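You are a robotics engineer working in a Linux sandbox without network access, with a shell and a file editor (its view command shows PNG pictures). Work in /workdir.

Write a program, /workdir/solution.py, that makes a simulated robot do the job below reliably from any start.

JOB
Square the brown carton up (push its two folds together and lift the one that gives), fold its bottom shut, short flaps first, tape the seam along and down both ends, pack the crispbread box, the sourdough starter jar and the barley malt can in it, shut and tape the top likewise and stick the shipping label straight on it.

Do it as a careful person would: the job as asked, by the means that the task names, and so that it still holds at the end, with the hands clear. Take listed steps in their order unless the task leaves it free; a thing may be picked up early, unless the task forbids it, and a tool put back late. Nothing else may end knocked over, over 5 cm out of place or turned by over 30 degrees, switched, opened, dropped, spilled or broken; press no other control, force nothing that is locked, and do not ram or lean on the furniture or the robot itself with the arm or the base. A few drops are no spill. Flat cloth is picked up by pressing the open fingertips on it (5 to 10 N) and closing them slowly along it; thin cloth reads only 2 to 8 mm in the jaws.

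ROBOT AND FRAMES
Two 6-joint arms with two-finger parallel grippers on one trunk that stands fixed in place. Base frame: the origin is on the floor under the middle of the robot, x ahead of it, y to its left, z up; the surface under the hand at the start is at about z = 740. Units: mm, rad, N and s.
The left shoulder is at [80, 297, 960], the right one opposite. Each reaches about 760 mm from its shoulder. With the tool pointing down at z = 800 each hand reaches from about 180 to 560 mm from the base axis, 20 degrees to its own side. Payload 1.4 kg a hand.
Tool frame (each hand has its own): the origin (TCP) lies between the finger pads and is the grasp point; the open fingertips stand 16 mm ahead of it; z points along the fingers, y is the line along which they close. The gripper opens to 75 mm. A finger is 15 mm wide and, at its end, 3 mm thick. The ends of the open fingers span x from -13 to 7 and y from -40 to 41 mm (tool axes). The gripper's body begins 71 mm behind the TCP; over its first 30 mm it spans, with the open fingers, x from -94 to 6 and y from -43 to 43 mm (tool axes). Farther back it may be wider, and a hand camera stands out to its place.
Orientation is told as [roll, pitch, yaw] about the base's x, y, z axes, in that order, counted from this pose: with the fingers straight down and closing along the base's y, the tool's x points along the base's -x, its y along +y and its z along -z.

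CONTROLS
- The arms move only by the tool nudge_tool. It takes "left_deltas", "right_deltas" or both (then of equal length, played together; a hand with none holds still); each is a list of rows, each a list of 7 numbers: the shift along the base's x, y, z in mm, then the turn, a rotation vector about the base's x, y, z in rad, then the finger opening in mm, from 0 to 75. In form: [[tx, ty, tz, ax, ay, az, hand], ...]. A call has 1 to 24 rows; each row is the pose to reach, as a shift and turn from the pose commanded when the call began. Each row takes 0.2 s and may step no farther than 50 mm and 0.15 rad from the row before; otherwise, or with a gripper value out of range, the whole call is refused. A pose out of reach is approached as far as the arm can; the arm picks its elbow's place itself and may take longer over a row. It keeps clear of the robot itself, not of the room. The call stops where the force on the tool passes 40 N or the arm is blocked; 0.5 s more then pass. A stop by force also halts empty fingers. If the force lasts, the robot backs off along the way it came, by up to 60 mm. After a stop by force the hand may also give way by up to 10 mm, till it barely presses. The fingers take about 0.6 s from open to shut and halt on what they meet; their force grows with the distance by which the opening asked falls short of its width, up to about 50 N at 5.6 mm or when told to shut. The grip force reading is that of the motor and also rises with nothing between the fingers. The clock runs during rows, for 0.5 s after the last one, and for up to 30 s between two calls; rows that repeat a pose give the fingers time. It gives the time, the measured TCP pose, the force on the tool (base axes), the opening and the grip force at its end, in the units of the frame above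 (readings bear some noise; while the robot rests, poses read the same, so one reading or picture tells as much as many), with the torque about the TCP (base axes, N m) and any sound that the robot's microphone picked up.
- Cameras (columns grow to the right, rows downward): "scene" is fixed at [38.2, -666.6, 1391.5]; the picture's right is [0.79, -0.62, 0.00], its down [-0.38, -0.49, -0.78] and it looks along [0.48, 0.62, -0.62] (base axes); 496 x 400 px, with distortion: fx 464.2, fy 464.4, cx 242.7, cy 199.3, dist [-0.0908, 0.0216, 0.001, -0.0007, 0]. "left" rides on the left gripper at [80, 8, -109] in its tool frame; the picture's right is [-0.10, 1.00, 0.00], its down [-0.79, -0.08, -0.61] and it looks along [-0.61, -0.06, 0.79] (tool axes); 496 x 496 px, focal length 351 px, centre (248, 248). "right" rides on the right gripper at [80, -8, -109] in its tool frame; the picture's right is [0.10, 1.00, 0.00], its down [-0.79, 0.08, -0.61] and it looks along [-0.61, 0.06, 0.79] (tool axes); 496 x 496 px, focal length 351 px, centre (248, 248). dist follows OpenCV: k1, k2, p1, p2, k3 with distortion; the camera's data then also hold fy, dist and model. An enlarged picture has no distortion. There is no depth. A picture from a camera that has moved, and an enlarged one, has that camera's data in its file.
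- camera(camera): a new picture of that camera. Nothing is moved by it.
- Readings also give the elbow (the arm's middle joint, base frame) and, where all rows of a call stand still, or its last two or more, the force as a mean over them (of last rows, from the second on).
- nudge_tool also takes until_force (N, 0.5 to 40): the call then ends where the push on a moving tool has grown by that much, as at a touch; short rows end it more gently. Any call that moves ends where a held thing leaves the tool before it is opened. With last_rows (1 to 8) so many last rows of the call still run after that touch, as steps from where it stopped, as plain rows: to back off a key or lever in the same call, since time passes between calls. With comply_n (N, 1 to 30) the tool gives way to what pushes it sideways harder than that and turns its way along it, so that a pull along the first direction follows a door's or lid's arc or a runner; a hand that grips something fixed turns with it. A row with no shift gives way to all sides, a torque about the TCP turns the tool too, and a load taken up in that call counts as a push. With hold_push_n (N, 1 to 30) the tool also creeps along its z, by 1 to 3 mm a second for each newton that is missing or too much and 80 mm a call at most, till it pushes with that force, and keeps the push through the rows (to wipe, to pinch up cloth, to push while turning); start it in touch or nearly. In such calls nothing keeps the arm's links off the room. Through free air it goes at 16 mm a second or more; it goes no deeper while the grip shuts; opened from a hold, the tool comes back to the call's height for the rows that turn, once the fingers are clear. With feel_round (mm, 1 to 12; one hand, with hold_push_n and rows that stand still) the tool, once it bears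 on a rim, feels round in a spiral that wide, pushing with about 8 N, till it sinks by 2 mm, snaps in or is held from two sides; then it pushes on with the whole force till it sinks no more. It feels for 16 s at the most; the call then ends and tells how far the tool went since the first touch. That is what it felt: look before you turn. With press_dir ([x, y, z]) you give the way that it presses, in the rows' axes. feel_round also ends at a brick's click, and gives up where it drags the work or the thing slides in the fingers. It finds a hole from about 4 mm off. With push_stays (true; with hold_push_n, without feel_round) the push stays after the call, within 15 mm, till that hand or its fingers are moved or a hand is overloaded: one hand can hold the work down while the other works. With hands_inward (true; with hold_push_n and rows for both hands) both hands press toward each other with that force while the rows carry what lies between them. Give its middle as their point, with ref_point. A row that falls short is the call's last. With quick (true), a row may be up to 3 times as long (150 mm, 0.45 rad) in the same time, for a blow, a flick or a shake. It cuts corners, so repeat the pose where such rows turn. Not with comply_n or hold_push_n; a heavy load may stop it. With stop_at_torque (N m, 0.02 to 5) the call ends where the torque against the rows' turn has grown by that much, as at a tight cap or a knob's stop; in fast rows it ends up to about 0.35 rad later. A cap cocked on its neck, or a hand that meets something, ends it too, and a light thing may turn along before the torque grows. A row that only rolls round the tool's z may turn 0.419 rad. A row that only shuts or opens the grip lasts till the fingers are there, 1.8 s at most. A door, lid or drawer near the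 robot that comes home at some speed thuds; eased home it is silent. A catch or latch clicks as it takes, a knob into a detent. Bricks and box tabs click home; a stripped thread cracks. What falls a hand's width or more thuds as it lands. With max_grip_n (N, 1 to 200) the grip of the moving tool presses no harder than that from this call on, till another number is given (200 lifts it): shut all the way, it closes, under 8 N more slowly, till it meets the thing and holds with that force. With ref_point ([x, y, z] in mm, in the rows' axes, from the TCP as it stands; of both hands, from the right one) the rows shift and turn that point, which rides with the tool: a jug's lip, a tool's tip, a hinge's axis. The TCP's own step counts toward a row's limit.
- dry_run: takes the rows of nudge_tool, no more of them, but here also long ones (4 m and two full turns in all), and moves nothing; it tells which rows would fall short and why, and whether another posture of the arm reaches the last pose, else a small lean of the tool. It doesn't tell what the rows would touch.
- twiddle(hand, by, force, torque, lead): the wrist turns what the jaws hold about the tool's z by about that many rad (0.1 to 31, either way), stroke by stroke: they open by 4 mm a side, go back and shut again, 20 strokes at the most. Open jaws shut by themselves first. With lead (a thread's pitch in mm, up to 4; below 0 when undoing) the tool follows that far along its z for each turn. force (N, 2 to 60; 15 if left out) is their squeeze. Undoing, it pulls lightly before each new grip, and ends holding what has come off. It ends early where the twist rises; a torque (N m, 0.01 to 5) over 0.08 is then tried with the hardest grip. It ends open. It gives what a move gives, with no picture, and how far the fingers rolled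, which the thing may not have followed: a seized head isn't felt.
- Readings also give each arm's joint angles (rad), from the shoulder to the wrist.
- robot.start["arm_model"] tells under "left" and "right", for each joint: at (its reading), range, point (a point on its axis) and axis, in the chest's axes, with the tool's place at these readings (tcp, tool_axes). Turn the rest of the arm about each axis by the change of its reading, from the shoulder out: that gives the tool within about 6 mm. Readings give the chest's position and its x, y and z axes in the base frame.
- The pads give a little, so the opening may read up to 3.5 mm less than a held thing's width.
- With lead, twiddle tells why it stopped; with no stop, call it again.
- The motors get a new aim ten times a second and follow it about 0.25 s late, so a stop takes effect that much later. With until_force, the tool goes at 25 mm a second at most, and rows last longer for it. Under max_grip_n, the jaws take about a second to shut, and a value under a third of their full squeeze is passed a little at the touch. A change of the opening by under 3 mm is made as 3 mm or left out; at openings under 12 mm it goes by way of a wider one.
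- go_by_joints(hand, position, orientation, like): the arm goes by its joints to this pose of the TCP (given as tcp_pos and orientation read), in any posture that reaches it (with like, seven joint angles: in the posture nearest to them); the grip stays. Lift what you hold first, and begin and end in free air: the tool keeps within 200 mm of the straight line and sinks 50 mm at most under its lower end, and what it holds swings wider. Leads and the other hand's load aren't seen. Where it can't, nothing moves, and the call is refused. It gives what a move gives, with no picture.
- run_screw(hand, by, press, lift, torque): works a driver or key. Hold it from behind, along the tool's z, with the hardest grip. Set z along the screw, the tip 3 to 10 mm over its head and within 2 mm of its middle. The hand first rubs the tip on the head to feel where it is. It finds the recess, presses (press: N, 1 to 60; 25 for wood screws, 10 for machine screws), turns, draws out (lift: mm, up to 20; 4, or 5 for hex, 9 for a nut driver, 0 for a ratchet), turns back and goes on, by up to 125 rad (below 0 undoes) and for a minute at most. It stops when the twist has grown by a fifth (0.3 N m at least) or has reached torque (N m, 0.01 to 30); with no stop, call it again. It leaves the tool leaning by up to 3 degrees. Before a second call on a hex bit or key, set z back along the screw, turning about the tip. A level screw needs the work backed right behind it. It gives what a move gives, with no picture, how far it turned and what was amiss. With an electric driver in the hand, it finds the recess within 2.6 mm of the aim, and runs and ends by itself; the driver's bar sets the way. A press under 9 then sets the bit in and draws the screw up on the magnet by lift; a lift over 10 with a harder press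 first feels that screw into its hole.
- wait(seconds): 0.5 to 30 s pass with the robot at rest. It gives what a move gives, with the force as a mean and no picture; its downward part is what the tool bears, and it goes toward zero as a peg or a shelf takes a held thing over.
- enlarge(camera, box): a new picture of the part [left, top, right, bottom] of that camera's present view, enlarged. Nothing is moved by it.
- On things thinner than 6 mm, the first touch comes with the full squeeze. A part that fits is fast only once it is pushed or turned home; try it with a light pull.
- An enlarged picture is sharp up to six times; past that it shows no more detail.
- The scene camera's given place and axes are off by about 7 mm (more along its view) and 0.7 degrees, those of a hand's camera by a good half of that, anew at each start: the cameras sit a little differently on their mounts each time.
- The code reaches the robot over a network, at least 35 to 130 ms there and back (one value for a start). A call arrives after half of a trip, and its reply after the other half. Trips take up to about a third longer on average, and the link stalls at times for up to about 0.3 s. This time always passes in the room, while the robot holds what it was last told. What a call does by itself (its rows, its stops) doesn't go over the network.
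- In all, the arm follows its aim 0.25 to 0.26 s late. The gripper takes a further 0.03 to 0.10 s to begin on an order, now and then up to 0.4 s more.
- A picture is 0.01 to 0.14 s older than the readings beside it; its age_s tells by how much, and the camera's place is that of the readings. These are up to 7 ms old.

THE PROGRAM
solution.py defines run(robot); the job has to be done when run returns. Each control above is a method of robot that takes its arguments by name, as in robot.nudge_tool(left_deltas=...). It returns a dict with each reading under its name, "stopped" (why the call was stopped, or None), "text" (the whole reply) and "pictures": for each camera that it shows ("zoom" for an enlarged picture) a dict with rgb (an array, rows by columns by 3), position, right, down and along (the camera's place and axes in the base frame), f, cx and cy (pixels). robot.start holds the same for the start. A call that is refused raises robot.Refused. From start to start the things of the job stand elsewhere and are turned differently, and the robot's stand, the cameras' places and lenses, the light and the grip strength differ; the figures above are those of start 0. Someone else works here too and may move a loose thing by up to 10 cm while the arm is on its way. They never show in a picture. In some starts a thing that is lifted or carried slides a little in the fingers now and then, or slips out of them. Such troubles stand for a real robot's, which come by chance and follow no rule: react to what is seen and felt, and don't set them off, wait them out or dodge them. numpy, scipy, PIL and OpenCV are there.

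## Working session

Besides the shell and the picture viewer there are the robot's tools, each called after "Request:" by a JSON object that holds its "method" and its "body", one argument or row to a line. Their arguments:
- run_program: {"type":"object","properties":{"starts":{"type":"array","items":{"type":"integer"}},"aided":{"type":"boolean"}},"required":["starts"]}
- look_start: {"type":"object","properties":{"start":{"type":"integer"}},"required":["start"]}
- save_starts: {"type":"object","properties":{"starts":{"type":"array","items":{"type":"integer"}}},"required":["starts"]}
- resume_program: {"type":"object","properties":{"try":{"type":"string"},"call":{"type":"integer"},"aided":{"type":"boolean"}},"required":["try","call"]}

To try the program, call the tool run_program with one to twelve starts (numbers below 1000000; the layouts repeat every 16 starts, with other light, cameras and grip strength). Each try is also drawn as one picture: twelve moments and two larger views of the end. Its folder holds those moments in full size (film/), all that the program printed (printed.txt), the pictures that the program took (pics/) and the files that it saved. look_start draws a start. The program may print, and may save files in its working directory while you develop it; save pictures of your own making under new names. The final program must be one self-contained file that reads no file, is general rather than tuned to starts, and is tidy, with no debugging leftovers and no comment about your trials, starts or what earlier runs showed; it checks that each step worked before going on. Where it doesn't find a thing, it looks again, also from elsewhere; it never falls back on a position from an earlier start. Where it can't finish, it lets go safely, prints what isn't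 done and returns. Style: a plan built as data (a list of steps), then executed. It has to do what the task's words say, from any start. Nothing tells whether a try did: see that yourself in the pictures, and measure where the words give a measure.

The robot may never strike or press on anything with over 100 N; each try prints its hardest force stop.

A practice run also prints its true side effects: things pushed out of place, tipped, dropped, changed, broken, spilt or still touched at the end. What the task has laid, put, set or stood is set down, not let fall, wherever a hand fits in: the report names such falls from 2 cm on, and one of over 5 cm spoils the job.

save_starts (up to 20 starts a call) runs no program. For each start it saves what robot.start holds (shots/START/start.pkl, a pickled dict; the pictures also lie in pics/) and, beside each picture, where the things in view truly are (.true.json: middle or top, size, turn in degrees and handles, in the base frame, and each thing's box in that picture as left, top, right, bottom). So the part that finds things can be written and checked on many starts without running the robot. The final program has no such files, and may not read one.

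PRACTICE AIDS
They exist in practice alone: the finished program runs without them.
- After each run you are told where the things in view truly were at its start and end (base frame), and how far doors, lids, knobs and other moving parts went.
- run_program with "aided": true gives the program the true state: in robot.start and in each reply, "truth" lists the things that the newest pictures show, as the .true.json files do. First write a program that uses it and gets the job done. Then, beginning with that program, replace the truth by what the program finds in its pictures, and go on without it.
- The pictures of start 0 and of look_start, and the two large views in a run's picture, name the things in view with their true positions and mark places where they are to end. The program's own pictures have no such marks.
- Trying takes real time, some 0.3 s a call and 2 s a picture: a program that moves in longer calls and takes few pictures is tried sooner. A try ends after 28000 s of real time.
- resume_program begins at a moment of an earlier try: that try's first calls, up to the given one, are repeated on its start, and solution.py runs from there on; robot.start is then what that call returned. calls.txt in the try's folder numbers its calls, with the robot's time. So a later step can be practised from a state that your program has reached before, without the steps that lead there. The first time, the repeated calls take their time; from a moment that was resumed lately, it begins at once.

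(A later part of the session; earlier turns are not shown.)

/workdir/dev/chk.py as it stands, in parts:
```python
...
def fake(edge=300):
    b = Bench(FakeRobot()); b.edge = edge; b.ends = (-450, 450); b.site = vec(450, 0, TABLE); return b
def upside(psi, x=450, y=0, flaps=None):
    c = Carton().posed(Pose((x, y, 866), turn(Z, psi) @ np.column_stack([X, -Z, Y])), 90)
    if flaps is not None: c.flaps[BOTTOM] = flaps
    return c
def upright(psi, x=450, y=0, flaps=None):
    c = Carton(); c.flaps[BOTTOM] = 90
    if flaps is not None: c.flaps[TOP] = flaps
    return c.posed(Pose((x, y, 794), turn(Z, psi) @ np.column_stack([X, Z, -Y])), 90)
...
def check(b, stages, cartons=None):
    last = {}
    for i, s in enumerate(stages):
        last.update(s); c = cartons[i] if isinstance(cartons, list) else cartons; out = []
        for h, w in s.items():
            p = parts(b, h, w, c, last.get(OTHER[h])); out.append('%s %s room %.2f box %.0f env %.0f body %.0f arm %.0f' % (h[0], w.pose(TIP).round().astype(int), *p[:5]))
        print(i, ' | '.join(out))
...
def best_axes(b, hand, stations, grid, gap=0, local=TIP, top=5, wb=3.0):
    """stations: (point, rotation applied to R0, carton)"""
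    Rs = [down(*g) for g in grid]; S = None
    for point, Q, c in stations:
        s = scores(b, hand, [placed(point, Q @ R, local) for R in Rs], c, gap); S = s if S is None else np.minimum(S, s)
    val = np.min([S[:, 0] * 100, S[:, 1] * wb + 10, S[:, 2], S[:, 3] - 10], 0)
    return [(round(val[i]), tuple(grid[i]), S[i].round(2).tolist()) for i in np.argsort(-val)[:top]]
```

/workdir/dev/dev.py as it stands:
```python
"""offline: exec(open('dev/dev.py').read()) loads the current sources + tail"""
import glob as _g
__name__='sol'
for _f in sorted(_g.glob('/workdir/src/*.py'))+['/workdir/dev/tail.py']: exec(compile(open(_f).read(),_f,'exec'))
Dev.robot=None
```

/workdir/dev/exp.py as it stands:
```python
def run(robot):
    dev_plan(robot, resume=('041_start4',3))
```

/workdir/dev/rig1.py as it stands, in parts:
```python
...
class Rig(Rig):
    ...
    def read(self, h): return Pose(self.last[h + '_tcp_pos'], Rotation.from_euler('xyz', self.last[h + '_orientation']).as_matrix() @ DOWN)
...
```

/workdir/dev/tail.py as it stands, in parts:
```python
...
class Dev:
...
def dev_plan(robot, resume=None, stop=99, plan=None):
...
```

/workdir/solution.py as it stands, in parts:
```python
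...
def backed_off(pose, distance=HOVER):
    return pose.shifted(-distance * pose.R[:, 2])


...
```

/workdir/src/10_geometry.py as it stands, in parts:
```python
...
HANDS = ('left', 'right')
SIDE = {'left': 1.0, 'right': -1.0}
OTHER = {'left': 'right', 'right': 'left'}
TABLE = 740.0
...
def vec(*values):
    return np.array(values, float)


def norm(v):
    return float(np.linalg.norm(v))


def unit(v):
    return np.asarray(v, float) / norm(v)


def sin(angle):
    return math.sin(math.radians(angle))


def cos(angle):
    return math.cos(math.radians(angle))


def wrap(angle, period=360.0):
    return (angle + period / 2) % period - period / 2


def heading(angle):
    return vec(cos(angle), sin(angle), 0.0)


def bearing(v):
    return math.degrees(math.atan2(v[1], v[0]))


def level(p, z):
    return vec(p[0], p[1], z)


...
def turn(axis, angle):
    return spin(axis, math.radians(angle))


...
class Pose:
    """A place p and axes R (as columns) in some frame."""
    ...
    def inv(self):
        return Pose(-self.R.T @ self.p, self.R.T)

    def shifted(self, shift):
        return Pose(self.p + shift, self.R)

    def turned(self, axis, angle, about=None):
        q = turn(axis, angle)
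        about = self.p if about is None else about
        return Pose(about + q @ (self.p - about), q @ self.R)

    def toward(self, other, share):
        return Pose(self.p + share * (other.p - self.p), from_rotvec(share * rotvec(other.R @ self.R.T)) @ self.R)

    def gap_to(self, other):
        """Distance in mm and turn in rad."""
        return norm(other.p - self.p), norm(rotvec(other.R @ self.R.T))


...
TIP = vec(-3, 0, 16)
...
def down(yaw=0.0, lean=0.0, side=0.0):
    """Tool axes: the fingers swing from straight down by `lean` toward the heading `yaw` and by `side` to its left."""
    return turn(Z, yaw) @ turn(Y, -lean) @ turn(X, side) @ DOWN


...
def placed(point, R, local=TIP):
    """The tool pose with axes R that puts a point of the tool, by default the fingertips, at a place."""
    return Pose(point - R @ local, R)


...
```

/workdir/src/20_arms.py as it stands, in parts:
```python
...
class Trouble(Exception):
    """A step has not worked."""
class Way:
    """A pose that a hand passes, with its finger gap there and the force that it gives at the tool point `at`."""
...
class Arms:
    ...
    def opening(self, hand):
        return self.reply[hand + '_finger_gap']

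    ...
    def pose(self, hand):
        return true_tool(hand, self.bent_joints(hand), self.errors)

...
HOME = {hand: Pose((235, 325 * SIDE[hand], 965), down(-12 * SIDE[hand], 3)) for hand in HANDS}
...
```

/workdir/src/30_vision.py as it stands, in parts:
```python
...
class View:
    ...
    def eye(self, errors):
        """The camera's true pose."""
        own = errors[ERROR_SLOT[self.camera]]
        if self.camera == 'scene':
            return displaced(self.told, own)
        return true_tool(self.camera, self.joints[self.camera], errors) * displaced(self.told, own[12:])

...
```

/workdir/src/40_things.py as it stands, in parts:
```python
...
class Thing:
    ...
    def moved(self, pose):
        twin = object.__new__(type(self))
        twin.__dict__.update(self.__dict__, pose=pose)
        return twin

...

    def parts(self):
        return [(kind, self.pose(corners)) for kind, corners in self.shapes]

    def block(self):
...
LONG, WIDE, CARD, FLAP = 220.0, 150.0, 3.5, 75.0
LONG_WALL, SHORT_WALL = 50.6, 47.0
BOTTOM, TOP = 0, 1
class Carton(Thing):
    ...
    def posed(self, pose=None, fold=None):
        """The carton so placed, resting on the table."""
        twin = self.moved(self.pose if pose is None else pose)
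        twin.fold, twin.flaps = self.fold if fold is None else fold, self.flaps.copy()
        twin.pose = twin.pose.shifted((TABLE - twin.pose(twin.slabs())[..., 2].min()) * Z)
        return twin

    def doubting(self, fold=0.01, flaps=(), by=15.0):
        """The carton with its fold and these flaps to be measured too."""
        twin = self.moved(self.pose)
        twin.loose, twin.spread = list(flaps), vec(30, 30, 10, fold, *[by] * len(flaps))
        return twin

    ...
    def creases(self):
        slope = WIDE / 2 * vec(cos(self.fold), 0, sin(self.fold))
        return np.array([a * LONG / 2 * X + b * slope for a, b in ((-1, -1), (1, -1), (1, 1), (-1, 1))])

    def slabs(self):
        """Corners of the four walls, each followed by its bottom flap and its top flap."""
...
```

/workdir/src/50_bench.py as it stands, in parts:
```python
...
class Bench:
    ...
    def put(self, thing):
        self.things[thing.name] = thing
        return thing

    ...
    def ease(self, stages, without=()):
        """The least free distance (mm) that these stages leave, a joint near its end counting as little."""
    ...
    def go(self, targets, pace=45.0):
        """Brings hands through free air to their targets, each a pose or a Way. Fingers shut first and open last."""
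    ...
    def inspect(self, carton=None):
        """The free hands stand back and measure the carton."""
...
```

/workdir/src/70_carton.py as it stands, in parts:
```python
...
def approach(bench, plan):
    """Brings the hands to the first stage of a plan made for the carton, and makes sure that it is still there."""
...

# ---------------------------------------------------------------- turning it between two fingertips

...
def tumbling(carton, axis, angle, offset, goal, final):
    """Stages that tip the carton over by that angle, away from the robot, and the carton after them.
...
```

Request:
{"method": "resume_program", "body": {
  "try": "041_start4",
  "call": 50,
  "aided": true
}}

```text
start 4: the program ran to its end; ended at 146 s after 31 calls; force stops 0; side effects: none; picture: runs/048_start4/film.png
truly, at the start (base frame, mm): crispbread box middle [374.0, 374.0, 773.0], turned -178.0 degrees; brown carton inside top [400.0, 75.0, 818.0], turned -90.0 degrees; sourdough starter jar middle [333.0, -216.0, 776.0], turned -179.0 degrees; barley malt can middle [304.0, -420.0, 775.0], turned 76.0 degrees; shipping label middle [520.0, 345.0, 815.0], turned -90.0 degrees; brown carton back bottom flap middle [356.0, -75.0, 751.0], turned to 0.0 degrees (shut 90.0, open 0.0); brown carton front bottom flap middle [356.0, 75.0, 742.0], turned to 0.0 degrees (shut 90.0, open 0.0); brown carton back wall middle [445.0, -75.0, 751.0], turned to 178.0 degrees (shut 90.0, open 0.0); brown carton left bottom flap middle [360.0, 110.0, 748.0], turned to 0.0 degrees (shut 90.0, open 0.0); brown carton left wall middle [445.0, 110.0, 748.0], turned to 2.0 degrees (shut 90.0, open 0.0); brown carton back top flap middle [534.0, -75.0, 751.0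], turned to 0.0 degrees (shut 90.0, open 0.0); brown carton left top flap middle [530.0, 110.0, 748.0], turned to 0.0 degrees (shut 90.0, open 0.0); brown carton front top flap middle [534.0, 75.0, 742.0], turned to 0.0 degrees (shut 90.0, open 0.0); label feeder middle [546.0, 345.0, 777.0], turned -90.0 degrees; bakery door lever middle [139.0, 586.0, 1021.0], turned to -0.0 degrees (shut 0.0, open 40.0)
truly, at the end (base frame, mm): brown carton middle [361.0, 2.0, 866.0], turned -88.0 degrees; crispbread box middle [374.0, 374.0, 773.0], turned -178.0 degrees; brown carton inside top [438.0, 5.0, 911.0], turned -88.0 degrees; sourdough starter jar middle [304.0, -312.0, 776.0], turned -179.0 degrees; barley malt can middle [304.0, -420.0, 775.0], turned 76.0 degrees; shipping label middle [520.0, 345.0, 815.0], turned -90.0 degrees; brown carton right bottom flap middle [442.0, -110.0, 951.0], turned to -0.0 degrees (shut 90.0, open 0.0); brown carton front bottom flap middle [361.0, 2.0, 955.0], turned to 0.1 degrees (shut 90.0, open 0.0); brown carton left bottom flap middle [434.0, 113.0, 951.0], turned to 0.0 degrees (shut 90.0, open 0.0); brown carton right wall middle [442.0, -110.0, 866.0], turned to 87.2 degrees (shut 90.0, open 0.0); brown carton back bottom flap middle [515.0, 1.0, 955.0], turned to 0.0 degrees (shut 90.0, open 0.0); brown carton left wall middle [434.0, 114.0, 866.0], turned to 87.2 degrees (shut 90.0, open 0.0); brown carton back wall middle [515.0, 1.0, 866.0], turned to 92.8 degrees (shut 90.0, open 0.0); brown carton right top flap middle [442.0, -110.0, 782.0], turned to -0.0 degrees (shut 90.0, open 0.0); brown carton front top flap middle [361.0, 2.0, 778.0], turned to 0.2 degrees (shut 90.0, open 0.0); brown carton left top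 flap middle [434.0, 113.0, 782.0], turned to 1.2 degrees (shut 90.0, open 0.0)
truly, parts that move: brown carton back bottom flap turns from 90 (shut) to 0 (open) degrees: 0 at the start, 0 to 0 on the way, 0 at the end; brown carton front bottom flap turns from 90 (shut) to 0 (open) degrees: 0 at the start, 0 to 0.1 on the way, 0.1 at the end; brown carton back wall turns from 90 (shut) to 0 (open) degrees: 178 at the start, 45 to 178 on the way, 92.8 at the end; brown carton left bottom flap turns from 90 (shut) to 0 (open) degrees: 0 at the start, 0 to 0 on the way, 0 at the end; brown carton left wall turns from 90 (shut) to 0 (open) degrees: 2 at the start, 2 to 135 on the way, 87.2 at the end; brown carton back top flap turns from 90 (shut) to 0 (open) degrees: 0 at the start, 0 to 1.8 on the way, 1.8 at the end; brown carton left top flap turns from 90 (shut) to 0 (open) degrees: 0 at the start, 0 to 1.5 on the way, 1.2 at the end; brown carton front top flap turns from 90 (shut) to 0 (open) degrees: 0 at the start, 0 to 0.2 on the way, 0.2 at the end
```

```bash
cd /workdir; W=190 dev/l | tail -32
```

```text
#### 048_start4
== step 3 after call 50 clock 72.8 real 0 square the carton up
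[53]  l tip=[372.7 92.5 912.3] e=[-0.7 2.8 0.2] eR=[0.5 0.1 0.1] F=[1.1 0.3 0.5] gap=0.0
[53]  r tip=[372.2 -88.7 901.5] e=[0.9 -1.4 -0.3] eR=[-0.2 -0.2 -0.2] F=[-0.4 0.1 -1.1] gap=54.9
[57] see carton [444.0 -1.8 746.1] yaw -90.3 fold 2 flaps [[0, 0, 0, 0], [0, 0, 0, 0]] | err [-1.0 -1.8 -0.5] 0.3deg fold 2  m=0.88 moved 0
[58]  l tip=[441.3 190.5 746.8] e=[-3.6 -0.6 -0.2] eR=[-0.5 0.6 0.3] F=[-0.9 0.4 2.0] gap=0.0
[58]  r tip=[441.7 -180.1 760.3] e=[-0.0 -0.6 0.9] eR=[0.2 -0.0 -0.0] F=[-0.1 -2.0 1.7] gap=39.9
[59]  l tip=[439.9 184.5 742.5] e=[-4.9 0.4 0.6] eR=[-0.5 1.1 0.4] F=[-1.1 9.0 7.0] gap=0.0
[59]  r tip=[440.6 -167.4 758.9] e=[-1.2 2.1 -0.5] eR=[-0.0 0.0 0.3] F=[0.3 -5.8 1.9] gap=40.2
[60]  l tip=[440.7 183.1 741.6] e=[-4.2 -1.1 -0.3] eR=[0.1 0.8 0.3] F=[0.5 22.2 4.5] gap=0.0
[60]  r tip=[439.2 -166.8 758.3] e=[-2.4 2.7 -1.0] eR=[-0.3 0.2 0.7] F=[0.0 -21.7 2.2] gap=41.7
[61]  l tip=[440.9 182.9 741.7] e=[-3.9 -1.3 -0.3] eR=[-0.2 0.8 0.3] F=[-1.5 19.8 6.0] gap=0.0
[61]  r tip=[445.2 -146.6 832.1] e=[3.2 11.2 24.2] eR=[3.1 -1.0 0.4] F=[-0.4 -17.3 4.3] gap=40.8
[66]  l tip=[446.4 274.3 913.5] e=[0.7 0.2 3.4] eR=[-0.3 -1.1 -0.3] F=[0.1 -1.7 -1.9] gap=0.0
[66]  r tip=[445.0 -28.3 954.5] e=[2.3 1.9 -0.8] eR=[0.5 -0.7 0.2] F=[-0.3 0.1 -3.0] gap=39.9
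[70] see carton [447.4 52.7 818.1] yaw -89.4 fold 84 flaps [[0, 0, 0, 0], [0, 0, 0, 0]] | err [-0.5 -2.0 -0.5] 0.0deg fold 84  m=0.87 moved 21
== step 4 after call 70 clock 116.7 real 85 stand it bottom up
[71]  l tip=[385.7 145.8 983.8] e=[-0.8 2.0 1.5] eR=[0.3 -0.7 -0.5] F=[4.0 -1.1 1.7] gap=0.0
[71]  r tip=[393.4 -34.7 964.0] e=[0.5 -1.3 0.1] eR=[-0.1 -0.4 0.0] F=[3.0 1.1 1.0] gap=0.0
[75] see carton [447.9 52.7 818.1] yaw -89.3 fold 84 flaps [[0, 0, 0, 0], [0, 0, 0, 0]] | err [-0.0 -2.0 -0.5] 0.1deg fold 84  m=0.88 moved 0
[77]  l tip=[451.3 145.4 914.4] e=[1.2 -2.8 5.6] eR=[-1.2 -0.7 -0.1] F=[-2.2 0.2 -2.4] gap=0.0
[77]  r tip=[449.8 -146.7 911.4] e=[-0.3 1.7 2.8] eR=[0.3 -0.3 -0.1] F=[-0.5 0.2 -3.0] gap=0.0
[81] see carton [438.9 0.5 865.6] yaw -88.1 fold 87 flaps [[0, 0, 0, 0], [0, 0, 0, 0]] | err [0.6 -1.1 -0.4] 0.4deg fold 87  m=0.83 moved 11
== step 5 after call 81 clock 145.3 real 134 END
```

```bash
cd /workdir
cat > tmp/sw.py <<'E'
exec(open('/workdir/dev/chk.py').read())
b=fake()
import itertools
for name,mk,dz in (('upside',upside,22),('upright',upright,30)):
  for (x,y) in ((450,0),(450,40)):
    for h in HANDS:
      s=SIDE[h]; res=[]
      for k in (0.5,0.7):
        st=[]
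        for psi,yy in ((90,0),(60,y/2),(32,y)):
            c=mk(psi,x,yy)
            for out,up in ((0,0),(32,15)):
                st.append((c.pose.p+s*(113.5+out)*heading(psi)+(dz+up)*Z,turn(Z,k*(psi-90)),c))
        grid=list(itertools.product(range(-60,76,15),(-30,-20,-10,0,10,20,30),[-s*a for a in (25,35,45,55)]))
        res+=[(r[0],k,*r[1:]) for r in best_axes(b,h,st,grid,top=3)]
      print(name,x,y,h)
      for r in sorted(res,reverse=True)[:3]: print('    ',r)
E
python3 tmp/sw.py
```

```text
upside 450 0 left
     (8, 0.5, (60, -30, -55.0), [0.3, -0.55, 12.35, 119.54])
     (7, 0.5, (45, 0, -55.0), [0.68, -0.93, 7.05, 128.26])
     (5, 0.7, (75, -20, -45.0), [0.24, -1.67, 6.77, 128.5])
upside 450 0 right
     (26, 0.7, (-15, 10, 55.0), [0.26, 5.37, 152.04, 35.76])
     (25, 0.7, (-15, 0, 55.0), [0.25, 5.26, 130.79, 53.23])
     (24, 0.7, (-30, 10, 55.0), [0.31, 4.61, 153.25, 39.02])
upside 450 40 left
     (13, 0.5, (45, -10, -55.0), [0.35, 1.42, 13.29, 82.22])
     (12, 0.7, (60, -10, -55.0), [0.53, 0.56, 18.78, 100.41])
     (10, 0.7, (75, -30, -45.0), [0.15, -0.03, 18.08, 94.42])
upside 450 40 right
     (27, 0.5, (-30, 0, 55.0), [0.33, 5.57, 153.26, 53.43])
     (27, 0.5, (-30, -10, 55.0), [0.27, 5.61, 153.25, 69.14])
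     (26, 0.7, (-15, 10, 55.0), [0.35, 5.37, 152.04, 35.76])
upright 450 0 left
     (8, 0.5, (60, -30, -55.0), [0.3, -0.55, 12.35, 126.91])
     (7, 0.5, (45, 0, -55.0), [0.65, -0.93, 7.05, 126.75])
     (5, 0.7, (75, -20, -45.0), [0.24, -1.67, 6.77, 140.74])
upright 450 0 right
     (19, 0.7, (-30, 0, 45.0), [0.21, 3.51, 90.51, 29.11])
     (19, 0.5, (-30, -10, 45.0), [0.26, 2.86, 90.49, 38.57])
     (19, 0.5, (-30, -20, 45.0), [0.26, 2.91, 90.43, 53.12])
upright 450 40 left
     (13, 0.5, (45, -10, -55.0), [0.49, 1.42, 13.29, 103.75])
     (12, 0.7, (60, -10, -55.0), [0.53, 0.56, 18.78, 119.26])
     (12, 0.5, (60, -30, -45.0), [0.29, 0.99, 11.63, 88.9])
upright 450 40 right
     (20, 0.7, (-15, -20, 55.0), [0.21, 5.06, 85.29, 30.25])
     (19, 0.5, (-30, -10, 45.0), [0.29, 2.86, 90.49, 38.57])
     (19, 0.5, (-30, -20, 45.0), [0.22, 2.91, 90.43, 53.12])
```

```bash
cd /workdir; cat > tmp/sw.py <<'E'
exec(open('/workdir/dev/chk.py').read())
b=fake()
for y in (40,):
    c=upside(32,450,y,90)
    st,landed=tumbling(c,Z,180,35,b.site,90)
    check(b,st,[c]*3+[None]*(len(st)-5)+[landed]*2)
    print(landed.pose.p,landed.pose.R.round(2))
E
python3 tmp/sw.py
```

```text
0 l [391 134 846] room 0.39 box 36 env 112 body 52 arm 212 | r [509 -54 846] room 0.75 box 36 env 75 body 171 arm 212
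1 l [402 117 831] room 0.44 box 16 env 97 body 62 arm 172 | r [498 -37 831] room 0.77 box 16 env 88 body 174 arm 172
2 l [408 107 831] room 0.48 box 4 env 97 body 69 arm 148 | r [492 -27 831] room 0.79 box 4 env 95 body 175 arm 148
3 l [408 107 904] room 0.61 box 99 env 171 body 71 arm 148 | r [492 -27 904] room 0.79 box 99 env 95 body 168 arm 148
4 l [402  78 904] room 0.54 box 99 env 114 body 107 arm 148 | r [402 -78 904] room 0.54 box 99 env 114 body 107 arm 148
5 l [402  78 904] room 0.54 box 99 env 114 body 107 arm 148 | r [402 -78 904] room 0.54 box 99 env 114 body 107 arm 148
6 l [402  78 875] room 0.64 box 99 env 114 body 120 arm 148 | r [402 -78 875] room 0.64 box 99 env 114 body 120 arm 148
7 l [421  78 861] room 0.63 box 99 env 94 body 119 arm 148 | r [421 -78 861] room 0.63 box 99 env 94 body 119 arm 148
8 l [436  78 846] room 0.63 box 99 env 79 body 119 arm 148 | r [436 -78 846] room 0.63 box 99 env 79 body 119 arm 148
9 l [450  78 829] room 0.63 box 99 env 65 body 120 arm 148 | r [450 -78 829] room 0.63 box 99 env 65 body 120 arm 148
10 l [450  86 829] room 0.62 box 12 env 65 body 119 arm 164 | r [450 -86 829] room 0.62 box 12 env 65 body 119 arm 164
11 l [450 114 834] room 0.58 box 39 env 64 body 115 arm 218 | r [ 450 -114  834] room 0.58 box 39 env 64 body 115 arm 218
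[450.    0.  794.1] [[-1. -0.  0.]
 [ 0.  0.  1.]
 [-0.  1.  0.]]
```

```bash
cd /workdir; python3 - <<'E'
p='src/40_things.py'; s=open(p).read()
s=s.replace('''    def parts(self):
        return [('card', corners) for corners in self.pose(self.slabs())]
''','''    def hinge(self, end, wall):
        """The middle of a flap's hinge; x points into the carton and z along the open flap."""
        start, finish = self.creases()[[wall, (wall + 1) % 4]]
        along, up = unit(finish - start), Y if end == TOP else -Y
        inward = vec(-along[2], 0, along[0])
        return self.pose * Pose((start + finish) / 2 + (SHORT_WALL if wall % 2 else LONG_WALL) * up,
                                np.column_stack([inward, np.cross(up, inward), up]))

    def facing(self, direction, walls=range(4)):
        """The wall whose outside looks most nearly that way."""
        return min(walls, key=lambda wall: self.hinge(TOP, wall).R[:, 0] @ direction)

    @property
    def upper_end(self):
        return TOP if self.pose.R[2, 1] > 0 else BOTTOM

    def parts(self):
        return [('card', corners) for corners in self.pose(self.slabs())]
''')
open(p,'w').write(s)
E
cat > tmp/sw.py <<'E'
exec(open('/workdir/dev/chk.py').read())
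b=fake()
import itertools
for name,mk in (('upside',upside),('upright',upright)):
    for h in HANDS:
      s=SIDE[h]; st=[]
      for phi,r in ((0,64),(15,64),(30,62),(45,60),(60,54),(75,48),(92,45)):
          c=mk(32,450,40,[phi,92,phi,92]); e=c.upper_end; H=c.hinge(e,c.facing(s*heading(122)))
          for out in ((6,20) if phi==0 else (6,)):
              st.append((H(r*vec(sin(phi),0,cos(phi))+out*vec(-cos(phi),0,sin(phi))),np.eye(3),c))
      grid=list(itertools.product(range(-45,91,15),(-10,0,10,20,30,40),[-s*a for a in (10,20,30,40,50)]))
      print(name,h,st[0][0])
      for r in best_axes(b,h,st,grid,top=6): print('    ',r)
E
python3 tmp/sw.py
```

```text
upside left [407.1 108.7 980.2]
     (29, (15, 30, -40.0), [0.93, 6.22, 187.17, 121.77])
     (28, (0, 30, -40.0), [0.95, 6.13, 183.81, 140.18])
     (28, (-15, 40, -30.0), [1.0, 6.09, 187.51, 143.46])
     (28, (60, 0, -40.0), [0.55, 6.08, 187.4, 167.01])
     (28, (45, 0, -40.0), [0.82, 6.07, 187.4, 164.42])
     (28, (-15, 40, -40.0), [0.78, 6.04, 178.37, 147.65])
upside right [492.9 -28.7 980.2]
     (27, (-30, -10, 30.0), [0.3, 5.52, 73.8, 111.36])
     (26, (-15, 0, 40.0), [0.52, 5.48, 78.4, 108.35])
     (26, (30, 30, 40.0), [0.29, 5.28, 57.26, 102.91])
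     (25, (-30, -10, 40.0), [0.66, 5.08, 87.62, 135.52])
     (25, (0, 10, 40.0), [0.44, 5.02, 73.83, 92.9])
     (25, (-15, -10, 40.0), [0.26, 5.0, 46.77, 76.37])
upright left [407.1 108.7 908.7]
     (29, (15, 30, -40.0), [0.72, 6.22, 115.67, 85.42])
     (28, (0, 30, -40.0), [0.86, 6.13, 115.67, 103.67])
     (28, (-15, 40, -30.0), [0.83, 6.09, 116.01, 108.97])
     (28, (60, 0, -40.0), [0.55, 6.08, 115.9, 134.94])
     (28, (45, 0, -40.0), [0.79, 6.07, 115.9, 132.46])
     (28, (-15, 40, -40.0), [0.78, 6.04, 115.49, 120.18])
upright right [492.9 -28.7 908.7]
     (28, (0, 0, 40.0), [0.42, 6.09, 32.22, 87.72])
     (28, (45, 40, 40.0), [0.4, 5.97, 30.81, 133.07])
     (27, (15, 10, 40.0), [0.32, 5.7, 27.16, 81.81])
     (27, (-30, -10, 30.0), [0.6, 5.52, 61.84, 137.3])
     (26, (-15, 0, 40.0), [0.8, 5.48, 67.84, 138.2])
     (26, (30, 30, 40.0), [0.6, 5.28, 46.11, 145.49])
```

```bash
cd /workdir; python3 - <<'E'
p='src/70_carton.py'; s=open(p).read()
a=s.index("# ---------------------------------------------------------------- turning it between two fingertips")
s=s[:a]+'''# ---------------------------------------------------------------- turning it over and round

SEAM = 32.0


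def tumbling(carton, axis, angle, offset, goal):
    """Stages that tip the carton over by that angle, away from the robot, and the carton after them.

    Closed fingertips press the two walls across `axis`, at `offset` along the carton's y, and it swings between them.
    """
    half, depth = (LONG / 2 + CARD, WIDE / 2 + CARD) if axis[0] else (WIDE / 2 + CARD, LONG / 2 + CARD)
    across = 90 + wrap(bearing(carton.pose.R @ axis) - 90, 180)
    landed = carton.posed(Pose(goal, carton.pose.turned(heading(across), angle).turned(Z, 90 - across).R))
    start, end = carton.pose(offset * Y), landed.pose(offset * Y)
    pivot = level(end - depth * X, TABLE)
    high = TABLE + norm(end - pivot) + 20

    def stage(point, line, lean, squeeze=0.0, weight=0.0, out=0.0, pace=12):
        return {hand: Way(placed(point + s * (half + out) * heading(line), down(line - 90, lean, -35 * s)), 0,
                          -s * squeeze * heading(line) - weight * Z, pace=pace) for hand, s in SIDE.items()}

    def arc(tilt):
        return pivot + turn(Y, -tilt) @ (end - pivot)

    stages = [stage(start + 15 * Z, across, 42, out=32), stage(start, across, 42, out=12), stage(start, across, 42, 5, pace=4)]
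    if angle == 90:
        stages += [stage(start + 50 * Z, across, 30, 5), stage(level(start, high), across, 8, 5)]
    else:
        stages += [stage(level(start, high), across, 42, 5), stage(level(arc(25), high), 90, 42, 5)]
    stages += [stage(level(arc(25), high), 90, -6, squeeze) for squeeze in (5, 3.5)]
    stages += [stage(arc(tilt) + tilt / 4 * Z, 90, -6, 4.5, 1.5 * (tilt == 0), pace=6) for tilt in (25, 16, 8, 0)]
    return stages + [stage(end, 90, -6, out=8, pace=4), stage(end + 5 * Z, 90, -6, out=35)], landed


def tumble(bench, axis, angle, offset):
    """Tips the carton over in the air and sets it down on the table."""
    goal = level(vec(max(455.0, bench.edge + (100 if axis[0] else 135)), 0), TABLE)
    stages = approach(bench, lambda carton: tumbling(carton, axis, angle, offset, goal)[0])
    bench.arms.run(*stages[1:])
    bench.inspect(tumbling(bench.carton, axis, angle, offset, goal)[1].doubting(fold=5))


def swivelling(carton, goal, hand, wall, shift, yaw, lean):
    """Stages in which a hand takes a standing long flap by its edge and slides the carton to the goal pose."""
    hinge = carton.hinge(carton.upper_end, wall)
    grip = Pose(hinge((-CARD / 2, shift, FLAP - 8)), down(bearing(hinge.R[:, 1]) + yaw, lean))
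    poses = [carton.pose.toward(goal, share) * carton.pose.inv() * grip for share in (0.25, 0.5, 0.75, 1)]
    ways = [Way(backed_off(grip), 50), Way(grip, 50, pace=12, rest=1), Way(grip, 0, rest=3)]
    ways += [Way(pose.shifted(2 * Z), 0, pace=12) for pose in poses]
    return [{hand: way} for way in ways + [Way(poses[-1], 0, rest=1), Way(poses[-1], 50, rest=2), Way(backed_off(poses[-1]), 50)]]


def swivel(bench, seam):
    """Brings the standing carton to the site, with its long walls on the bearing `seam`."""
    arms = bench.arms

    def goal(carton):
        return Pose(level(bench.site + 40 * cos(seam) * Y, carton.pose.p[2]),
                    turn(Z, wrap(seam - carton.pose.yaw, 180)) @ carton.pose.R)

    for _ in range(4):
        carton = bench.carton
        shift, angle = carton.pose.gap_to(goal(carton))
        if shift < 20 and angle < 0.09:
            return
        hand, *hold = max(itertools.product(HANDS, (0, 2), (-60, 0, 60), (0, 180), (12, 28)), key=lambda choice: min(
            40.0, bench.ease(swivelling(carton, goal(carton), *choice), ['carton'])) - 0.03 * abs(choice[2]))
        bench.go({OTHER[hand]: HOME[OTHER[hand]]})
        stages = approach(bench, lambda carton: swivelling(carton, goal(carton), hand, *hold))
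        arms.run(*stages[1:], letting_go=True, max_grip_n=25)
        bench.inspect(bench.carton.moved(goal(bench.carton)).doubting(fold=5))
    raise Trouble('the carton does not come round')
'''
open(p,'w').write(s)
E
cat > src/75_flaps.py <<'E'


# ---------------------------------------------------------------- folding the flaps

# How far a flap is folded in, how far from its hinge it is pushed, and how hard.
LONG_FOLD = ((3, 66, 4), (15, 64, 5.5), (30, 62, 7), (45, 60, 8), (60, 54, 9), (75, 48, 11), (91, 45, 13))
SHORT_FOLD = ((10, 58, 3), (30, 57, 4), (50, 56, 5), (70, 55, 5.5), (90, 55, 6), (107, 55, 6.5))
LONG_AXES = {'left': down(10, 25, -35), 'right': down(-15, 0, 38)}
LONG_REST, SHORT_REST = 49.0, 95.0


def on_flap(hinge, R, fold, radius, force=0.0, out=0.0, gap=0, local=TIP, pace=8, rest=0):
    """The Way that has a fingertip on the outside of a flap, or `out` from it."""
    outward = vec(-cos(fold), 0, sin(fold))
    point = hinge(radius * vec(sin(fold), 0, cos(fold)) + (CARD + 2.5 + out) * outward)
    return Way(placed(point, R, local), gap, -force * hinge.R @ outward, local, pace, rest)


def pinching(carton, wall, yaw):
    """Ways in which one finger folds a short flap in, the jaws press it back against its wall, and they leave it."""
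    hinge = carton.hinge(carton.upper_end, wall)
    yaw += wrap(bearing(hinge.R[:, 1]) - yaw, 180)
    hinge, R = hinge.shifted(-25 * heading(yaw)), down(yaw, 10)
    inner = np.sign(R[:, 1] @ hinge.R[:, 0]) * Y

    def way(fold, radius=55, force=0.0, gap=62, **more):
        return on_flap(hinge, R, fold, radius, force, gap=gap, local=TIP + (gap / 2 + 1.5) * inner, **more)

    folding = [way(0, 105, out=20), way(0, 60, out=12, pace=15)] + [way(*station) for station in SHORT_FOLD]
    pressing = [way(124, force=7), way(140, force=4, gap=50), way(155, force=2, gap=38), way(167, gap=26),
                Way(placed(hinge((2, 0, -52)), R), 0, pace=8, rest=3)]
    leaving = [way(167, gap=26, rest=1), way(155, gap=38), way(140, gap=50), way(124), way(100), way(90, out=95, pace=25)]
    return folding, pressing, leaving


def together(**ways):
    """Stages out of a list of Ways for each hand."""
    return [dict(zip(ways, stage)) for stage in zip(*ways.values())]


def with_flaps(carton, angle, walls):
    twin = carton.posed()
    twin.flaps[carton.upper_end, list(walls)] = angle
    return twin


def fold_short_flaps(bench):
    """Both hands crease the short flaps so far that they stay down."""
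    arms = bench.arms

    def stages(carton, part):
        return together(**{hand: pinching(carton, carton.facing(s * Y), 0)[part] for hand, s in SIDE.items()})

    arms.run(*approach(bench, lambda carton: stages(carton, 0))[1:])
    arms.run(*stages(bench.carton, 1), letting_go=True, max_grip_n=20)
    print('pinched', [arms.opening(hand) for hand in HANDS])
    arms.run(*stages(bench.carton, 2), letting_go=True)
    bench.inspect(with_flaps(bench.carton, SHORT_REST, (1, 3)).doubting(fold=5))


def long_folding(carton, hand):
    """Ways in which a closed fingertip folds the long flap on its side, and leaves it."""
    hinge, R = carton.hinge(carton.upper_end, carton.facing(SIDE[hand] * heading(SEAM + 90))), LONG_AXES[hand]
    folding = [on_flap(hinge, R, 0, 75, out=30), on_flap(hinge, R, 0, 66, out=8, pace=12)]
    folding += [on_flap(hinge, R, *station) for station in LONG_FOLD]
    leaving = [on_flap(hinge, R, fold, 50, out=out) for fold, out in ((75, 0), (58, 0), (45, 8))]
    return folding, leaving + [on_flap(hinge, R, 35, 65, out=40, pace=20)]


def fold_long_flaps(bench):
    def stages(carton, part):
        return together(**{hand: long_folding(carton, hand)[part] for hand in HANDS})

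    bench.arms.run(*approach(bench, lambda carton: stages(carton, 0))[1:])
    bench.arms.run(*stages(bench.carton, 1))
    carton = with_flaps(bench.carton, LONG_REST, (0, 2))
    bench.inspect(carton.doubting(fold=3, flaps=[(carton.upper_end, wall) for wall in (0, 2)]))
E
cat > src/90_plan.py <<'E'


# ---------------------------------------------------------------- the plan

PLAN = [
    ('find the things', survey, {}),
    ('clear a place for the carton', clear_place, {}),
    ('lay the carton ready', lay_ready, {}),
    ('square the carton up', square_up, {}),
    ('stand it bottom up', tumble, dict(axis=X, angle=90, offset=-38)),
    ('fold the short bottom flaps', fold_short_flaps, {}),
    ('turn it for the tape gun', swivel, dict(seam=SEAM)),
    ('fold the long bottom flaps', fold_long_flaps, {}),
]
E
cat > tmp/sw.py <<'E'
exec(open('/workdir/dev/chk.py').read())
b=fake(); c=upside(-88,439,0); b.put(c)
P={h:pinching(c,c.facing(s*Y),0) for h,s in SIDE.items()}
st=together(**{h:sum(P[h],[]) for h in HANDS})
c2=with_flaps(c,150,(1,3))
check(b,st,c2)
c=with_flaps(c,95,(1,3))
g=Pose((450,34,866),turn(Z,wrap(32-c.pose.yaw,180))@c.pose.R)
t=time.time()
r=sorted(((b.ease(swivelling(c,g,*ch),['carton']),ch) for ch in itertools.product(HANDS,(0,2),(-60,0,60),(0,180),(12,28))),reverse=True)[:8]
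print(r,time.time()-t)
E
python3 tmp/sw.py
```

```text
0 l [ 408  168 1018] room 0.06 box 77 env 189 body 57 arm 225 | r [ 420 -169 1018] room 0.04 box 77 env 178 body 49 arm 225
1 l [408 160 973] room 0.25 box 48 env 170 body 89 arm 207 | r [ 420 -161  973] room 0.24 box 48 env 159 body 82 arm 207
2 l [409 137 971] room 0.24 box 43 env 170 body 90 arm 156 | r [ 419 -139  971] room 0.23 box 43 env 160 body 83 arm 156
3 l [410 118 965] room 0.24 box 41 env 168 body 93 arm 113 | r [ 418 -120  965] room 0.23 box 41 env 160 body 86 arm 113
4 l [410 103 953] room 0.27 box 37 env 165 body 100 arm 77 | r [ 418 -104  953] room 0.26 box 37 env 158 body 93 arm 77
5 l [411  92 937] room 0.32 box 31 env 162 body 109 arm 53 | r [417 -94 937] room 0.32 box 31 env 156 body 103 arm 53
6 l [411  87 919] room 0.39 box 29 env 160 body 119 arm 41 | r [417 -88 919] room 0.38 box 29 env 154 body 114 arm 41
7 l [411  87 902] room 0.45 box 18 env 159 body 128 arm 43 | r [417 -89 902] room 0.45 box 18 env 153 body 123 arm 43
8 l [411  93 887] room 0.51 box 5 env 156 body 137 arm 55 | r [417 -94 887] room 0.51 box 5 env 152 body 132 arm 55
9 l [411  96 874] room 0.56 box -0 env 143 body 143 arm 61 | r [417 -97 874] room 0.56 box -0 env 143 body 138 arm 61
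10 l [410 101 865] room 0.60 box -2 env 134 body 142 arm 73 | r [ 418 -103  865] room 0.60 box -2 env 134 body 143 arm 73
11 l [410 105 860] room 0.63 box -4 env 129 body 139 arm 83 | r [ 418 -107  860] room 0.62 box -4 env 129 body 146 arm 83
12 l [410 107 861] room 0.63 box -16 env 130 body 139 arm 87 | r [ 418 -109  861] room 0.62 box -16 env 130 body 146 arm 87
13 l [410 105 860] room 0.63 box -4 env 129 body 139 arm 83 | r [ 418 -107  860] room 0.62 box -4 env 129 body 146 arm 83
14 l [410 101 865] room 0.60 box -2 env 134 body 142 arm 73 | r [ 418 -103  865] room 0.60 box -2 env 134 body 143 arm 73
15 l [411  96 874] room 0.56 box -0 env 143 body 143 arm 61 | r [417 -97 874] room 0.56 box -0 env 143 body 138 arm 61
16 l [411  93 887] room 0.51 box 5 env 156 body 137 arm 55 | r [417 -94 887] room 0.51 box 5 env 152 body 132 arm 55
17 l [411  86 909] room 0.42 box 24 env 160 body 125 arm 41 | r [417 -88 909] room 0.42 box 24 env 153 body 119 arm 41
18 l [ 411   87 1014] room -0.06 box 69 env 186 body 54 arm 41 | r [ 417  -88 1014] room -0.07 box 69 env 180 body 45 arm 41
[(34.28457280704596, ('right', 0, -60, 0, 28)), (-0.15387672518341855, ('right', 0, 0, 0, 28)), (-40.06574861136099, ('left', 0, 60, 180, 12)), (-49.116545003472595, ('left', 0, 60, 0, 12)), (-52.79689522139285, ('left', 0, 0, 180, 12)), (-52.8641158350397, ('right', 0, -60, 0, 12)), (-54.51241011971861, ('left', 0, 0, 0, 12)), (-55.57604196367365, ('left', 0, -60, 180, 12))] 0.16426396369934082
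```

```bash
cd /workdir; python3 - <<'E'
p='src/75_flaps.py'; s=open(p).read()
s=s.replace('''    def way(fold, radius=55, force=0.0, gap=62, **more):
        return on_flap(hinge, R, fold, radius, force, gap=gap, local=TIP + (gap / 2 + 1.5) * inner, **more)
''','''    def way(fold, radius=55, force=0.0, gap=62, lean=10, **more):
        return on_flap(hinge, down(yaw, lean), fold, radius, force, gap=gap, local=TIP + (gap / 2 + 1.5) * inner, **more)
''').replace("way(0, 105, out=20)","way(0, 100, out=20, lean=20)").replace("way(90, out=95, pace=25)","way(90, out=90, lean=20, pace=25)")
open(p,'w').write(s)
p='src/70_carton.py'; s=open(p).read()
s=s.replace("(0, 180), (12, 28))","(0, 180), (15, 28, 42))").replace("FLAP - 8","FLAP - 12").replace("(-60, 0, 60)","(-70, -35, 0, 35, 70)")
open(p,'w').write(s)
E
cat > tmp/sw.py <<'E'
exec(open('/workdir/dev/chk.py').read())
b=fake()
for c in (upside(-88,439,0,[0,95,0,95]),upside(-95,460,0,[0,95,0,95]),upright(0,455,0),upright(5,490,0)):
    b.put(c)
    g=Pose((450,34,c.pose.p[2]),turn(Z,wrap(32-c.pose.yaw,180))@c.pose.R)
    r=sorted(((round(b.ease(swivelling(c,g,*ch),['carton'])),ch) for ch in itertools.product(HANDS,(0,2),(-70,-35,0,35,70),(0,180),(15,28,42))),reverse=True)[:6]
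    print(r)
E
python3 tmp/sw.py; cat > dev/exp.py <<'E'
def run(robot):
    dev_plan(robot, resume=('048_start4',5))
E
dev/build
```

```text
[(60, ('right', 0, 35, 0, 42)), (60, ('right', 0, 0, 0, 42)), (60, ('right', 0, -35, 0, 42)), (60, ('right', 0, -70, 0, 42)), (39, ('right', 0, -35, 0, 28)), (36, ('right', 0, -70, 0, 28))]
[(60, ('right', 0, 35, 0, 42)), (60, ('right', 0, 0, 0, 42)), (60, ('right', 0, -35, 0, 42)), (60, ('right', 0, -70, 0, 42)), (45, ('right', 0, -35, 0, 28)), (44, ('right', 0, -70, 0, 28))]
[(60, ('right', 2, 70, 180, 42)), (60, ('right', 2, 70, 180, 28)), (60, ('right', 2, 70, 180, 15)), (60, ('right', 2, 35, 180, 42)), (60, ('right', 2, 35, 180, 28)), (60, ('right', 2, 0, 180, 42))]
[(60, ('right', 2, 70, 180, 42)), (60, ('right', 2, 70, 180, 28)), (60, ('right', 2, 35, 180, 42)), (60, ('right', 2, 35, 180, 28)), (60, ('right', 2, 0, 180, 42)), (60, ('right', 2, 0, 180, 28))]
1778 lines
```

Request:
{"method": "resume_program", "body": {
  "try": "048_start4",
  "call": 81,
  "aided": true
}}

```text
start 4: the program ran to its end; ended at 211 s after 34 calls; force stops 0; side effects: none; picture: runs/049_start4/film.png
truly, at the start (base frame, mm): crispbread box middle [374.0, 374.0, 773.0], turned -178.0 degrees; brown carton inside top [400.0, 75.0, 818.0], turned -90.0 degrees; sourdough starter jar middle [333.0, -216.0, 776.0], turned -179.0 degrees; barley malt can middle [304.0, -420.0, 775.0], turned 76.0 degrees; shipping label middle [520.0, 345.0, 815.0], turned -90.0 degrees; brown carton back bottom flap middle [356.0, -75.0, 751.0], turned to 0.0 degrees (shut 90.0, open 0.0); brown carton front bottom flap middle [356.0, 75.0, 742.0], turned to 0.0 degrees (shut 90.0, open 0.0); brown carton back wall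 middle [445.0, -75.0, 751.0], turned to 178.0 degrees (shut 90.0, open 0.0); brown carton left bottom flap middle [360.0, 110.0, 748.0], turned to 0.0 degrees (shut 90.0, open 0.0); brown carton left wall middle [445.0, 110.0, 748.0], turned to 2.0 degrees (shut 90.0, open 0.0); brown carton back top flap middle [534.0, -75.0, 751.0], turned to 0.0 degrees (shut 90.0, open 0.0); brown carton left top flap middle [530.0, 110.0, 748.0], turned to 0.0 degrees (shut 90.0, open 0.0); brown carton front top flap middle [534.0, 75.0, 742.0], turned to 0.0 degrees (shut 90.0, open 0.0); label feeder middle [546.0, 345.0, 777.0], turned -90.0 degrees; bakery door lever middle [139.0, 586.0, 1021.0], turned to -0.0 degrees (shut 0.0, open 40.0)
truly, at the end (base frame, mm): brown carton middle [394.0, 140.0, 866.0], turned -151.0 degrees; crispbread box middle [374.0, 374.0, 773.0], turned -178.0 degrees; sourdough starter jar middle [304.0, -312.0, 776.0], turned -179.0 degrees; barley malt can middle [304.0, -420.0, 775.0], turned 76.0 degrees; brown carton front bottom flap middle [407.0, 117.0, 944.0], turned to 44.4 degrees (shut 90.0, open 0.0); brown carton back bottom flap middle [461.0, 6.0, 955.0], turned to 5.6 degrees (shut 90.0, open 0.0); brown carton right bottom flap middle [365.0, 34.0, 913.0], turned to 90.5 degrees (shut 90.0, open 0.0); brown carton left bottom flap middle [492.0, 108.0, 913.0], turned to 90.5 degrees (shut 90.0, open 0.0); brown carton right wall middle [331.0, 17.0, 866.0], turned to 87.4 degrees (shut 90.0, open 0.0); brown carton back wall middle [463.0, 3.0, 866.0], turned to 92.6 degrees (shut 90.0, open 0.0); brown carton right top flap middle [331.0, 17.0, 782.0], turned to -0.0 degrees (shut 90.0, open 0.0); brown carton front top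 flap middle [394.0, 139.0, 778.0], turned to 1.8 degrees (shut 90.0, open 0.0); brown carton back top flap middle [463.0, 2.0, 778.0], turned to -0.8 degrees (shut 90.0, open 0.0); brown carton left top flap middle [526.0, 125.0, 782.0], turned to 1.2 degrees (shut 90.0, open 0.0); red tape gun middle [589.0, -336.0, 769.0], turned 10.0 degrees
truly, parts that move: brown carton back bottom flap turns from 90 (shut) to 0 (open) degrees: 0 at the start, -1.5 to 5.7 on the way, 5.6 at the end; brown carton front bottom flap turns from 90 (shut) to 0 (open) degrees: 0 at the start, -1.5 to 90.4 on the way, 44.4 at the end; brown carton back wall turns from 90 (shut) to 0 (open) degrees: 178 at the start, 45 to 178 on the way, 92.6 at the end; brown carton left bottom flap turns from 90 (shut) to 0 (open) degrees: 0 at the start, 0 to 172 on the way, 90.5 at the end; brown carton left wall turns from 90 (shut) to 0 (open) degrees: 2 at the start, 2 to 135 on the way, 87.4 at the end; brown carton back top flap turns from 90 (shut) to 0 (open) degrees: 0 at the start, -1 to 1.8 on the way, -0.8 at the end; brown carton left top flap turns from 90 (shut) to 0 (open) degrees: 0 at the start, 0 to 1.5 on the way, 1.2 at the end; brown carton front top flap turns from 90 (shut) to 0 (open) degrees: 0 at the start, -0.4 to 4.6 on the way, 1.8 at the end
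```

```bash
cd /workdir; W=210 dev/l | tail -42
```

```text
#### 049_start4
== step 5 after call 81 clock 145.3 real 0 fold the short bottom flaps
[82]  l tip=[377.8 56.5 1033.6] e=[0.1 0.8 4.2] eR=[0.0 -0.6 -0.2] F=[-1.1 1.4 -4.1] gap=62.1
[82]  r tip=[385.9 -99.9 1011.3] e=[-0.6 0.0 0.3] eR=[0.1 -0.2 0.1] F=[4.4 1.2 2.5] gap=63.9
[86] see carton [438.5 0.6 865.6] yaw -88.1 fold 87 flaps [[0, 0, 0, 0], [0, 0, 0, 0]] | err [0.2 -1.0 -0.4] 0.4deg fold 87  m=0.66 moved 0
[87]  l tip=[407.8 98.3 894.3] e=[-1.6 8.6 -7.9] eR=[2.3 0.7 0.9] F=[0.1 -1.2 5.2] gap=62.1
[87]  r tip=[415.8 -95.9 894.4] e=[-1.4 -8.1 -7.8] eR=[-2.0 0.7 -0.7] F=[0.0 0.7 4.9] gap=60.9
[88]  l tip=[407.9 110.3 865.6] e=[-1.9 1.6 5.0] eR=[-0.4 0.2 -0.5] F=[2.9 -1.8 0.1] gap=9.6
[88]  r tip=[420.2 -107.8 865.7] e=[2.9 -0.9 5.0] eR=[0.4 -0.8 -0.0] F=[4.5 2.7 1.3] gap=9.6
pinched [9.6, 9.6]
[93] see carton [436.5 3.3 865.6] yaw -88.3 fold 88 flaps [[0, 95, 0, 95], [0, 0, 0, 0]] | err [1.2 -1.1 -0.4] 0.6deg fold 87 lb=97 rb=97 m=0.81 moved 3
== step 6 after call 93 clock 166.9 real 43 turn it for the tape gun
[95]  r tip=[377.1 -100.7 1011.3] e=[0.5 -0.4 0.2] eR=[0.2 -0.4 0.3] F=[3.5 2.7 1.7] gap=55.5
[98] see carton [435.5 3.0 865.6] yaw -88.3 fold 87 flaps [[0, 95, 0, 95], [0, 0, 0, 0]] | err [0.3 -1.4 -0.4] 0.6deg fold 87 lb=97 rb=97 m=0.94 moved 1
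[104] see carton [449.4 32.1 865.6] yaw -147.2 fold 88 flaps [[0, 95, 0, 95], [0, 0, 0, 0]] | err [1.0 -1.2 -0.4] 0.0deg fold 87 lb=91 rb=91 m=0.84 moved 2
== step 7 after call 104 clock 190.7 real 84 fold the long bottom flaps
[105]  l tip=[380.6 131.0 1010.4] e=[-0.2 0.9 -0.6] eR=[0.0 0.2 -0.4] F=[-3.9 2.5 -3.2] gap=55.8
[105]  r tip=[381.5 -25.4 1033.6] e=[0.8 -0.1 4.2] eR=[0.6 -0.6 0.0] F=[3.0 2.5 -0.5] gap=51.3
[109] see carton [449.6 32.6 865.6] yaw -147.5 fold 87 flaps [[0, 95, 0, 95], [0, 0, 0, 0]] | err [1.2 -0.7 -0.4] 0.3deg fold 87 lb=91 rb=91 m=0.82 moved 1
[110]  l tip=[426.4 71.9 922.5] e=[-9.8 11.6 1.8] eR=[2.5 2.5 1.3] F=[-3.2 5.8 23.0] gap=0.0
[110]  r tip=[459.5 -17.0 917.0] e=[-3.1 -21.4 -3.7] eR=[-4.5 1.8 -2.3] F=[2.0 -7.4 20.9] gap=0.0
[115] see carton [430.0 69.6 865.6] yaw -150.6 fold 87 flaps [[45, 95, 70, 95], [0, 0, 0, 0]] | err [1.7 -1.9 -0.4] 0.0deg fold 87 bb=6 fb=44 lb=90 rb=90 m=0.69 moved 42
== step 8 after call 115 clock 210.8 real 123 END
```

```bash
cd /workdir; cat > dev/exp.py <<'E'
def run(robot):
    Dev.split=True
    dev_plan(robot, resume=('049_start4',7))
E
dev/build
```

```text
1779 lines
```

Request:
{"method": "resume_program", "body": {
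  "try": "049_start4",
  "call": 104,
  "aided": true
}}

```text
start 4: the program ran to its end; ended at 216 s after 18 calls; force stops 0; side effects: none; picture: runs/050_start4/film.png
truly, at the start (base frame, mm): crispbread box middle [374.0, 374.0, 773.0], turned -178.0 degrees; brown carton inside top [400.0, 75.0, 818.0], turned -90.0 degrees; sourdough starter jar middle [333.0, -216.0, 776.0], turned -179.0 degrees; barley malt can middle [304.0, -420.0, 775.0], turned 76.0 degrees; shipping label middle [520.0, 345.0, 815.0], turned -90.0 degrees; brown carton back bottom flap middle [356.0, -75.0, 751.0], turned to 0.0 degrees (shut 90.0, open 0.0); brown carton front bottom flap middle [356.0, 75.0, 742.0], turned to 0.0 degrees (shut 90.0, open 0.0); brown carton back wall middle [445.0, -75.0, 751.0], turned to 178.0 degrees (shut 90.0, open 0.0); brown carton left bottom flap middle [360.0, 110.0, 748.0], turned to 0.0 degrees (shut 90.0, open 0.0); brown carton left wall middle [445.0, 110.0, 748.0], turned to 2.0 degrees (shut 90.0, open 0.0); brown carton back top flap middle [534.0, -75.0, 751.0], turned to 0.0 degrees (shut 90.0, open 0.0); brown carton left top flap middle [530.0, 110.0, 748.0], turned to 0.0 degrees (shut 90.0, open 0.0); brown carton front top flap middle [534.0, 75.0, 742.0], turned to 0.0 degrees (shut 90.0, open 0.0); label feeder middle [546.0, 345.0, 777.0], turned -90.0 degrees; bakery door lever middle [139.0, 586.0, 1021.0], turned to -0.0 degrees (shut 0.0, open 40.0)
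truly, at the end (base frame, mm): brown carton middle [393.0, 150.0, 866.0], turned -158.0 degrees; crispbread box middle [374.0, 374.0, 773.0], turned -178.0 degrees; sourdough starter jar middle [304.0, -312.0, 776.0], turned -179.0 degrees; barley malt can middle [304.0, -420.0, 775.0], turned 76.0 degrees; brown carton front bottom flap middle [404.0, 124.0, 942.0], turned to 48.8 degrees (shut 90.0, open 0.0); brown carton back bottom flap middle [444.0, 9.0, 955.0], turned to 5.9 degrees (shut 90.0, open 0.0); brown carton right bottom flap middle [352.0, 49.0, 913.0], turned to 90.6 degrees (shut 90.0, open 0.0); brown carton left bottom flap middle [487.0, 107.0, 913.0], turned to 90.7 degrees (shut 90.0, open 0.0); brown carton back wall middle [445.0, 6.0, 866.0], turned to 92.6 degrees (shut 90.0, open 0.0); brown carton right wall middle [316.0, 35.0, 866.0], turned to 87.4 degrees (shut 90.0, open 0.0); brown carton back top flap middle [445.0, 6.0, 778.0], turned to -0.2 degrees (shut 90.0, open 0.0); brown carton front top flap middle [394.0, 149.0, 778.0], turned to 2.0 degrees (shut 90.0, open 0.0); brown carton right top flap middle [316.0, 36.0, 782.0], turned to -0.0 degrees (shut 90.0, open 0.0); red tape gun middle [589.0, -336.0, 769.0], turned 10.0 degrees
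truly, parts that move: brown carton back bottom flap turns from 90 (shut) to 0 (open) degrees: 0 at the start, -1.5 to 18.6 on the way, 5.9 at the end; brown carton front bottom flap turns from 90 (shut) to 0 (open) degrees: 0 at the start, -1.5 to 90.4 on the way, 48.8 at the end; brown carton back wall turns from 90 (shut) to 0 (open) degrees: 178 at the start, 92.5 to 178 on the way, 92.6 at the end; brown carton left bottom flap turns from 90 (shut) to 0 (open) degrees: 0 at the start, 0 to 172 on the way, 90.7 at the end; brown carton left wall turns from 90 (shut) to 0 (open) degrees: 2 at the start, 2 to 87.5 on the way, 87.4 at the end; brown carton back top flap turns from 90 (shut) to 0 (open) degrees: 0 at the start, -7 to 0.9 on the way, -0.2 at the end; brown carton left top flap turns from 90 (shut) to 0 (open) degrees: 0 at the start, 0 to 1.2 on the way, 1.2 at the end; brown carton front top flap turns from 90 (shut) to 0 (open) degrees: 0 at the start, -0.4 to 6.4 on the way, 2 at the end
```

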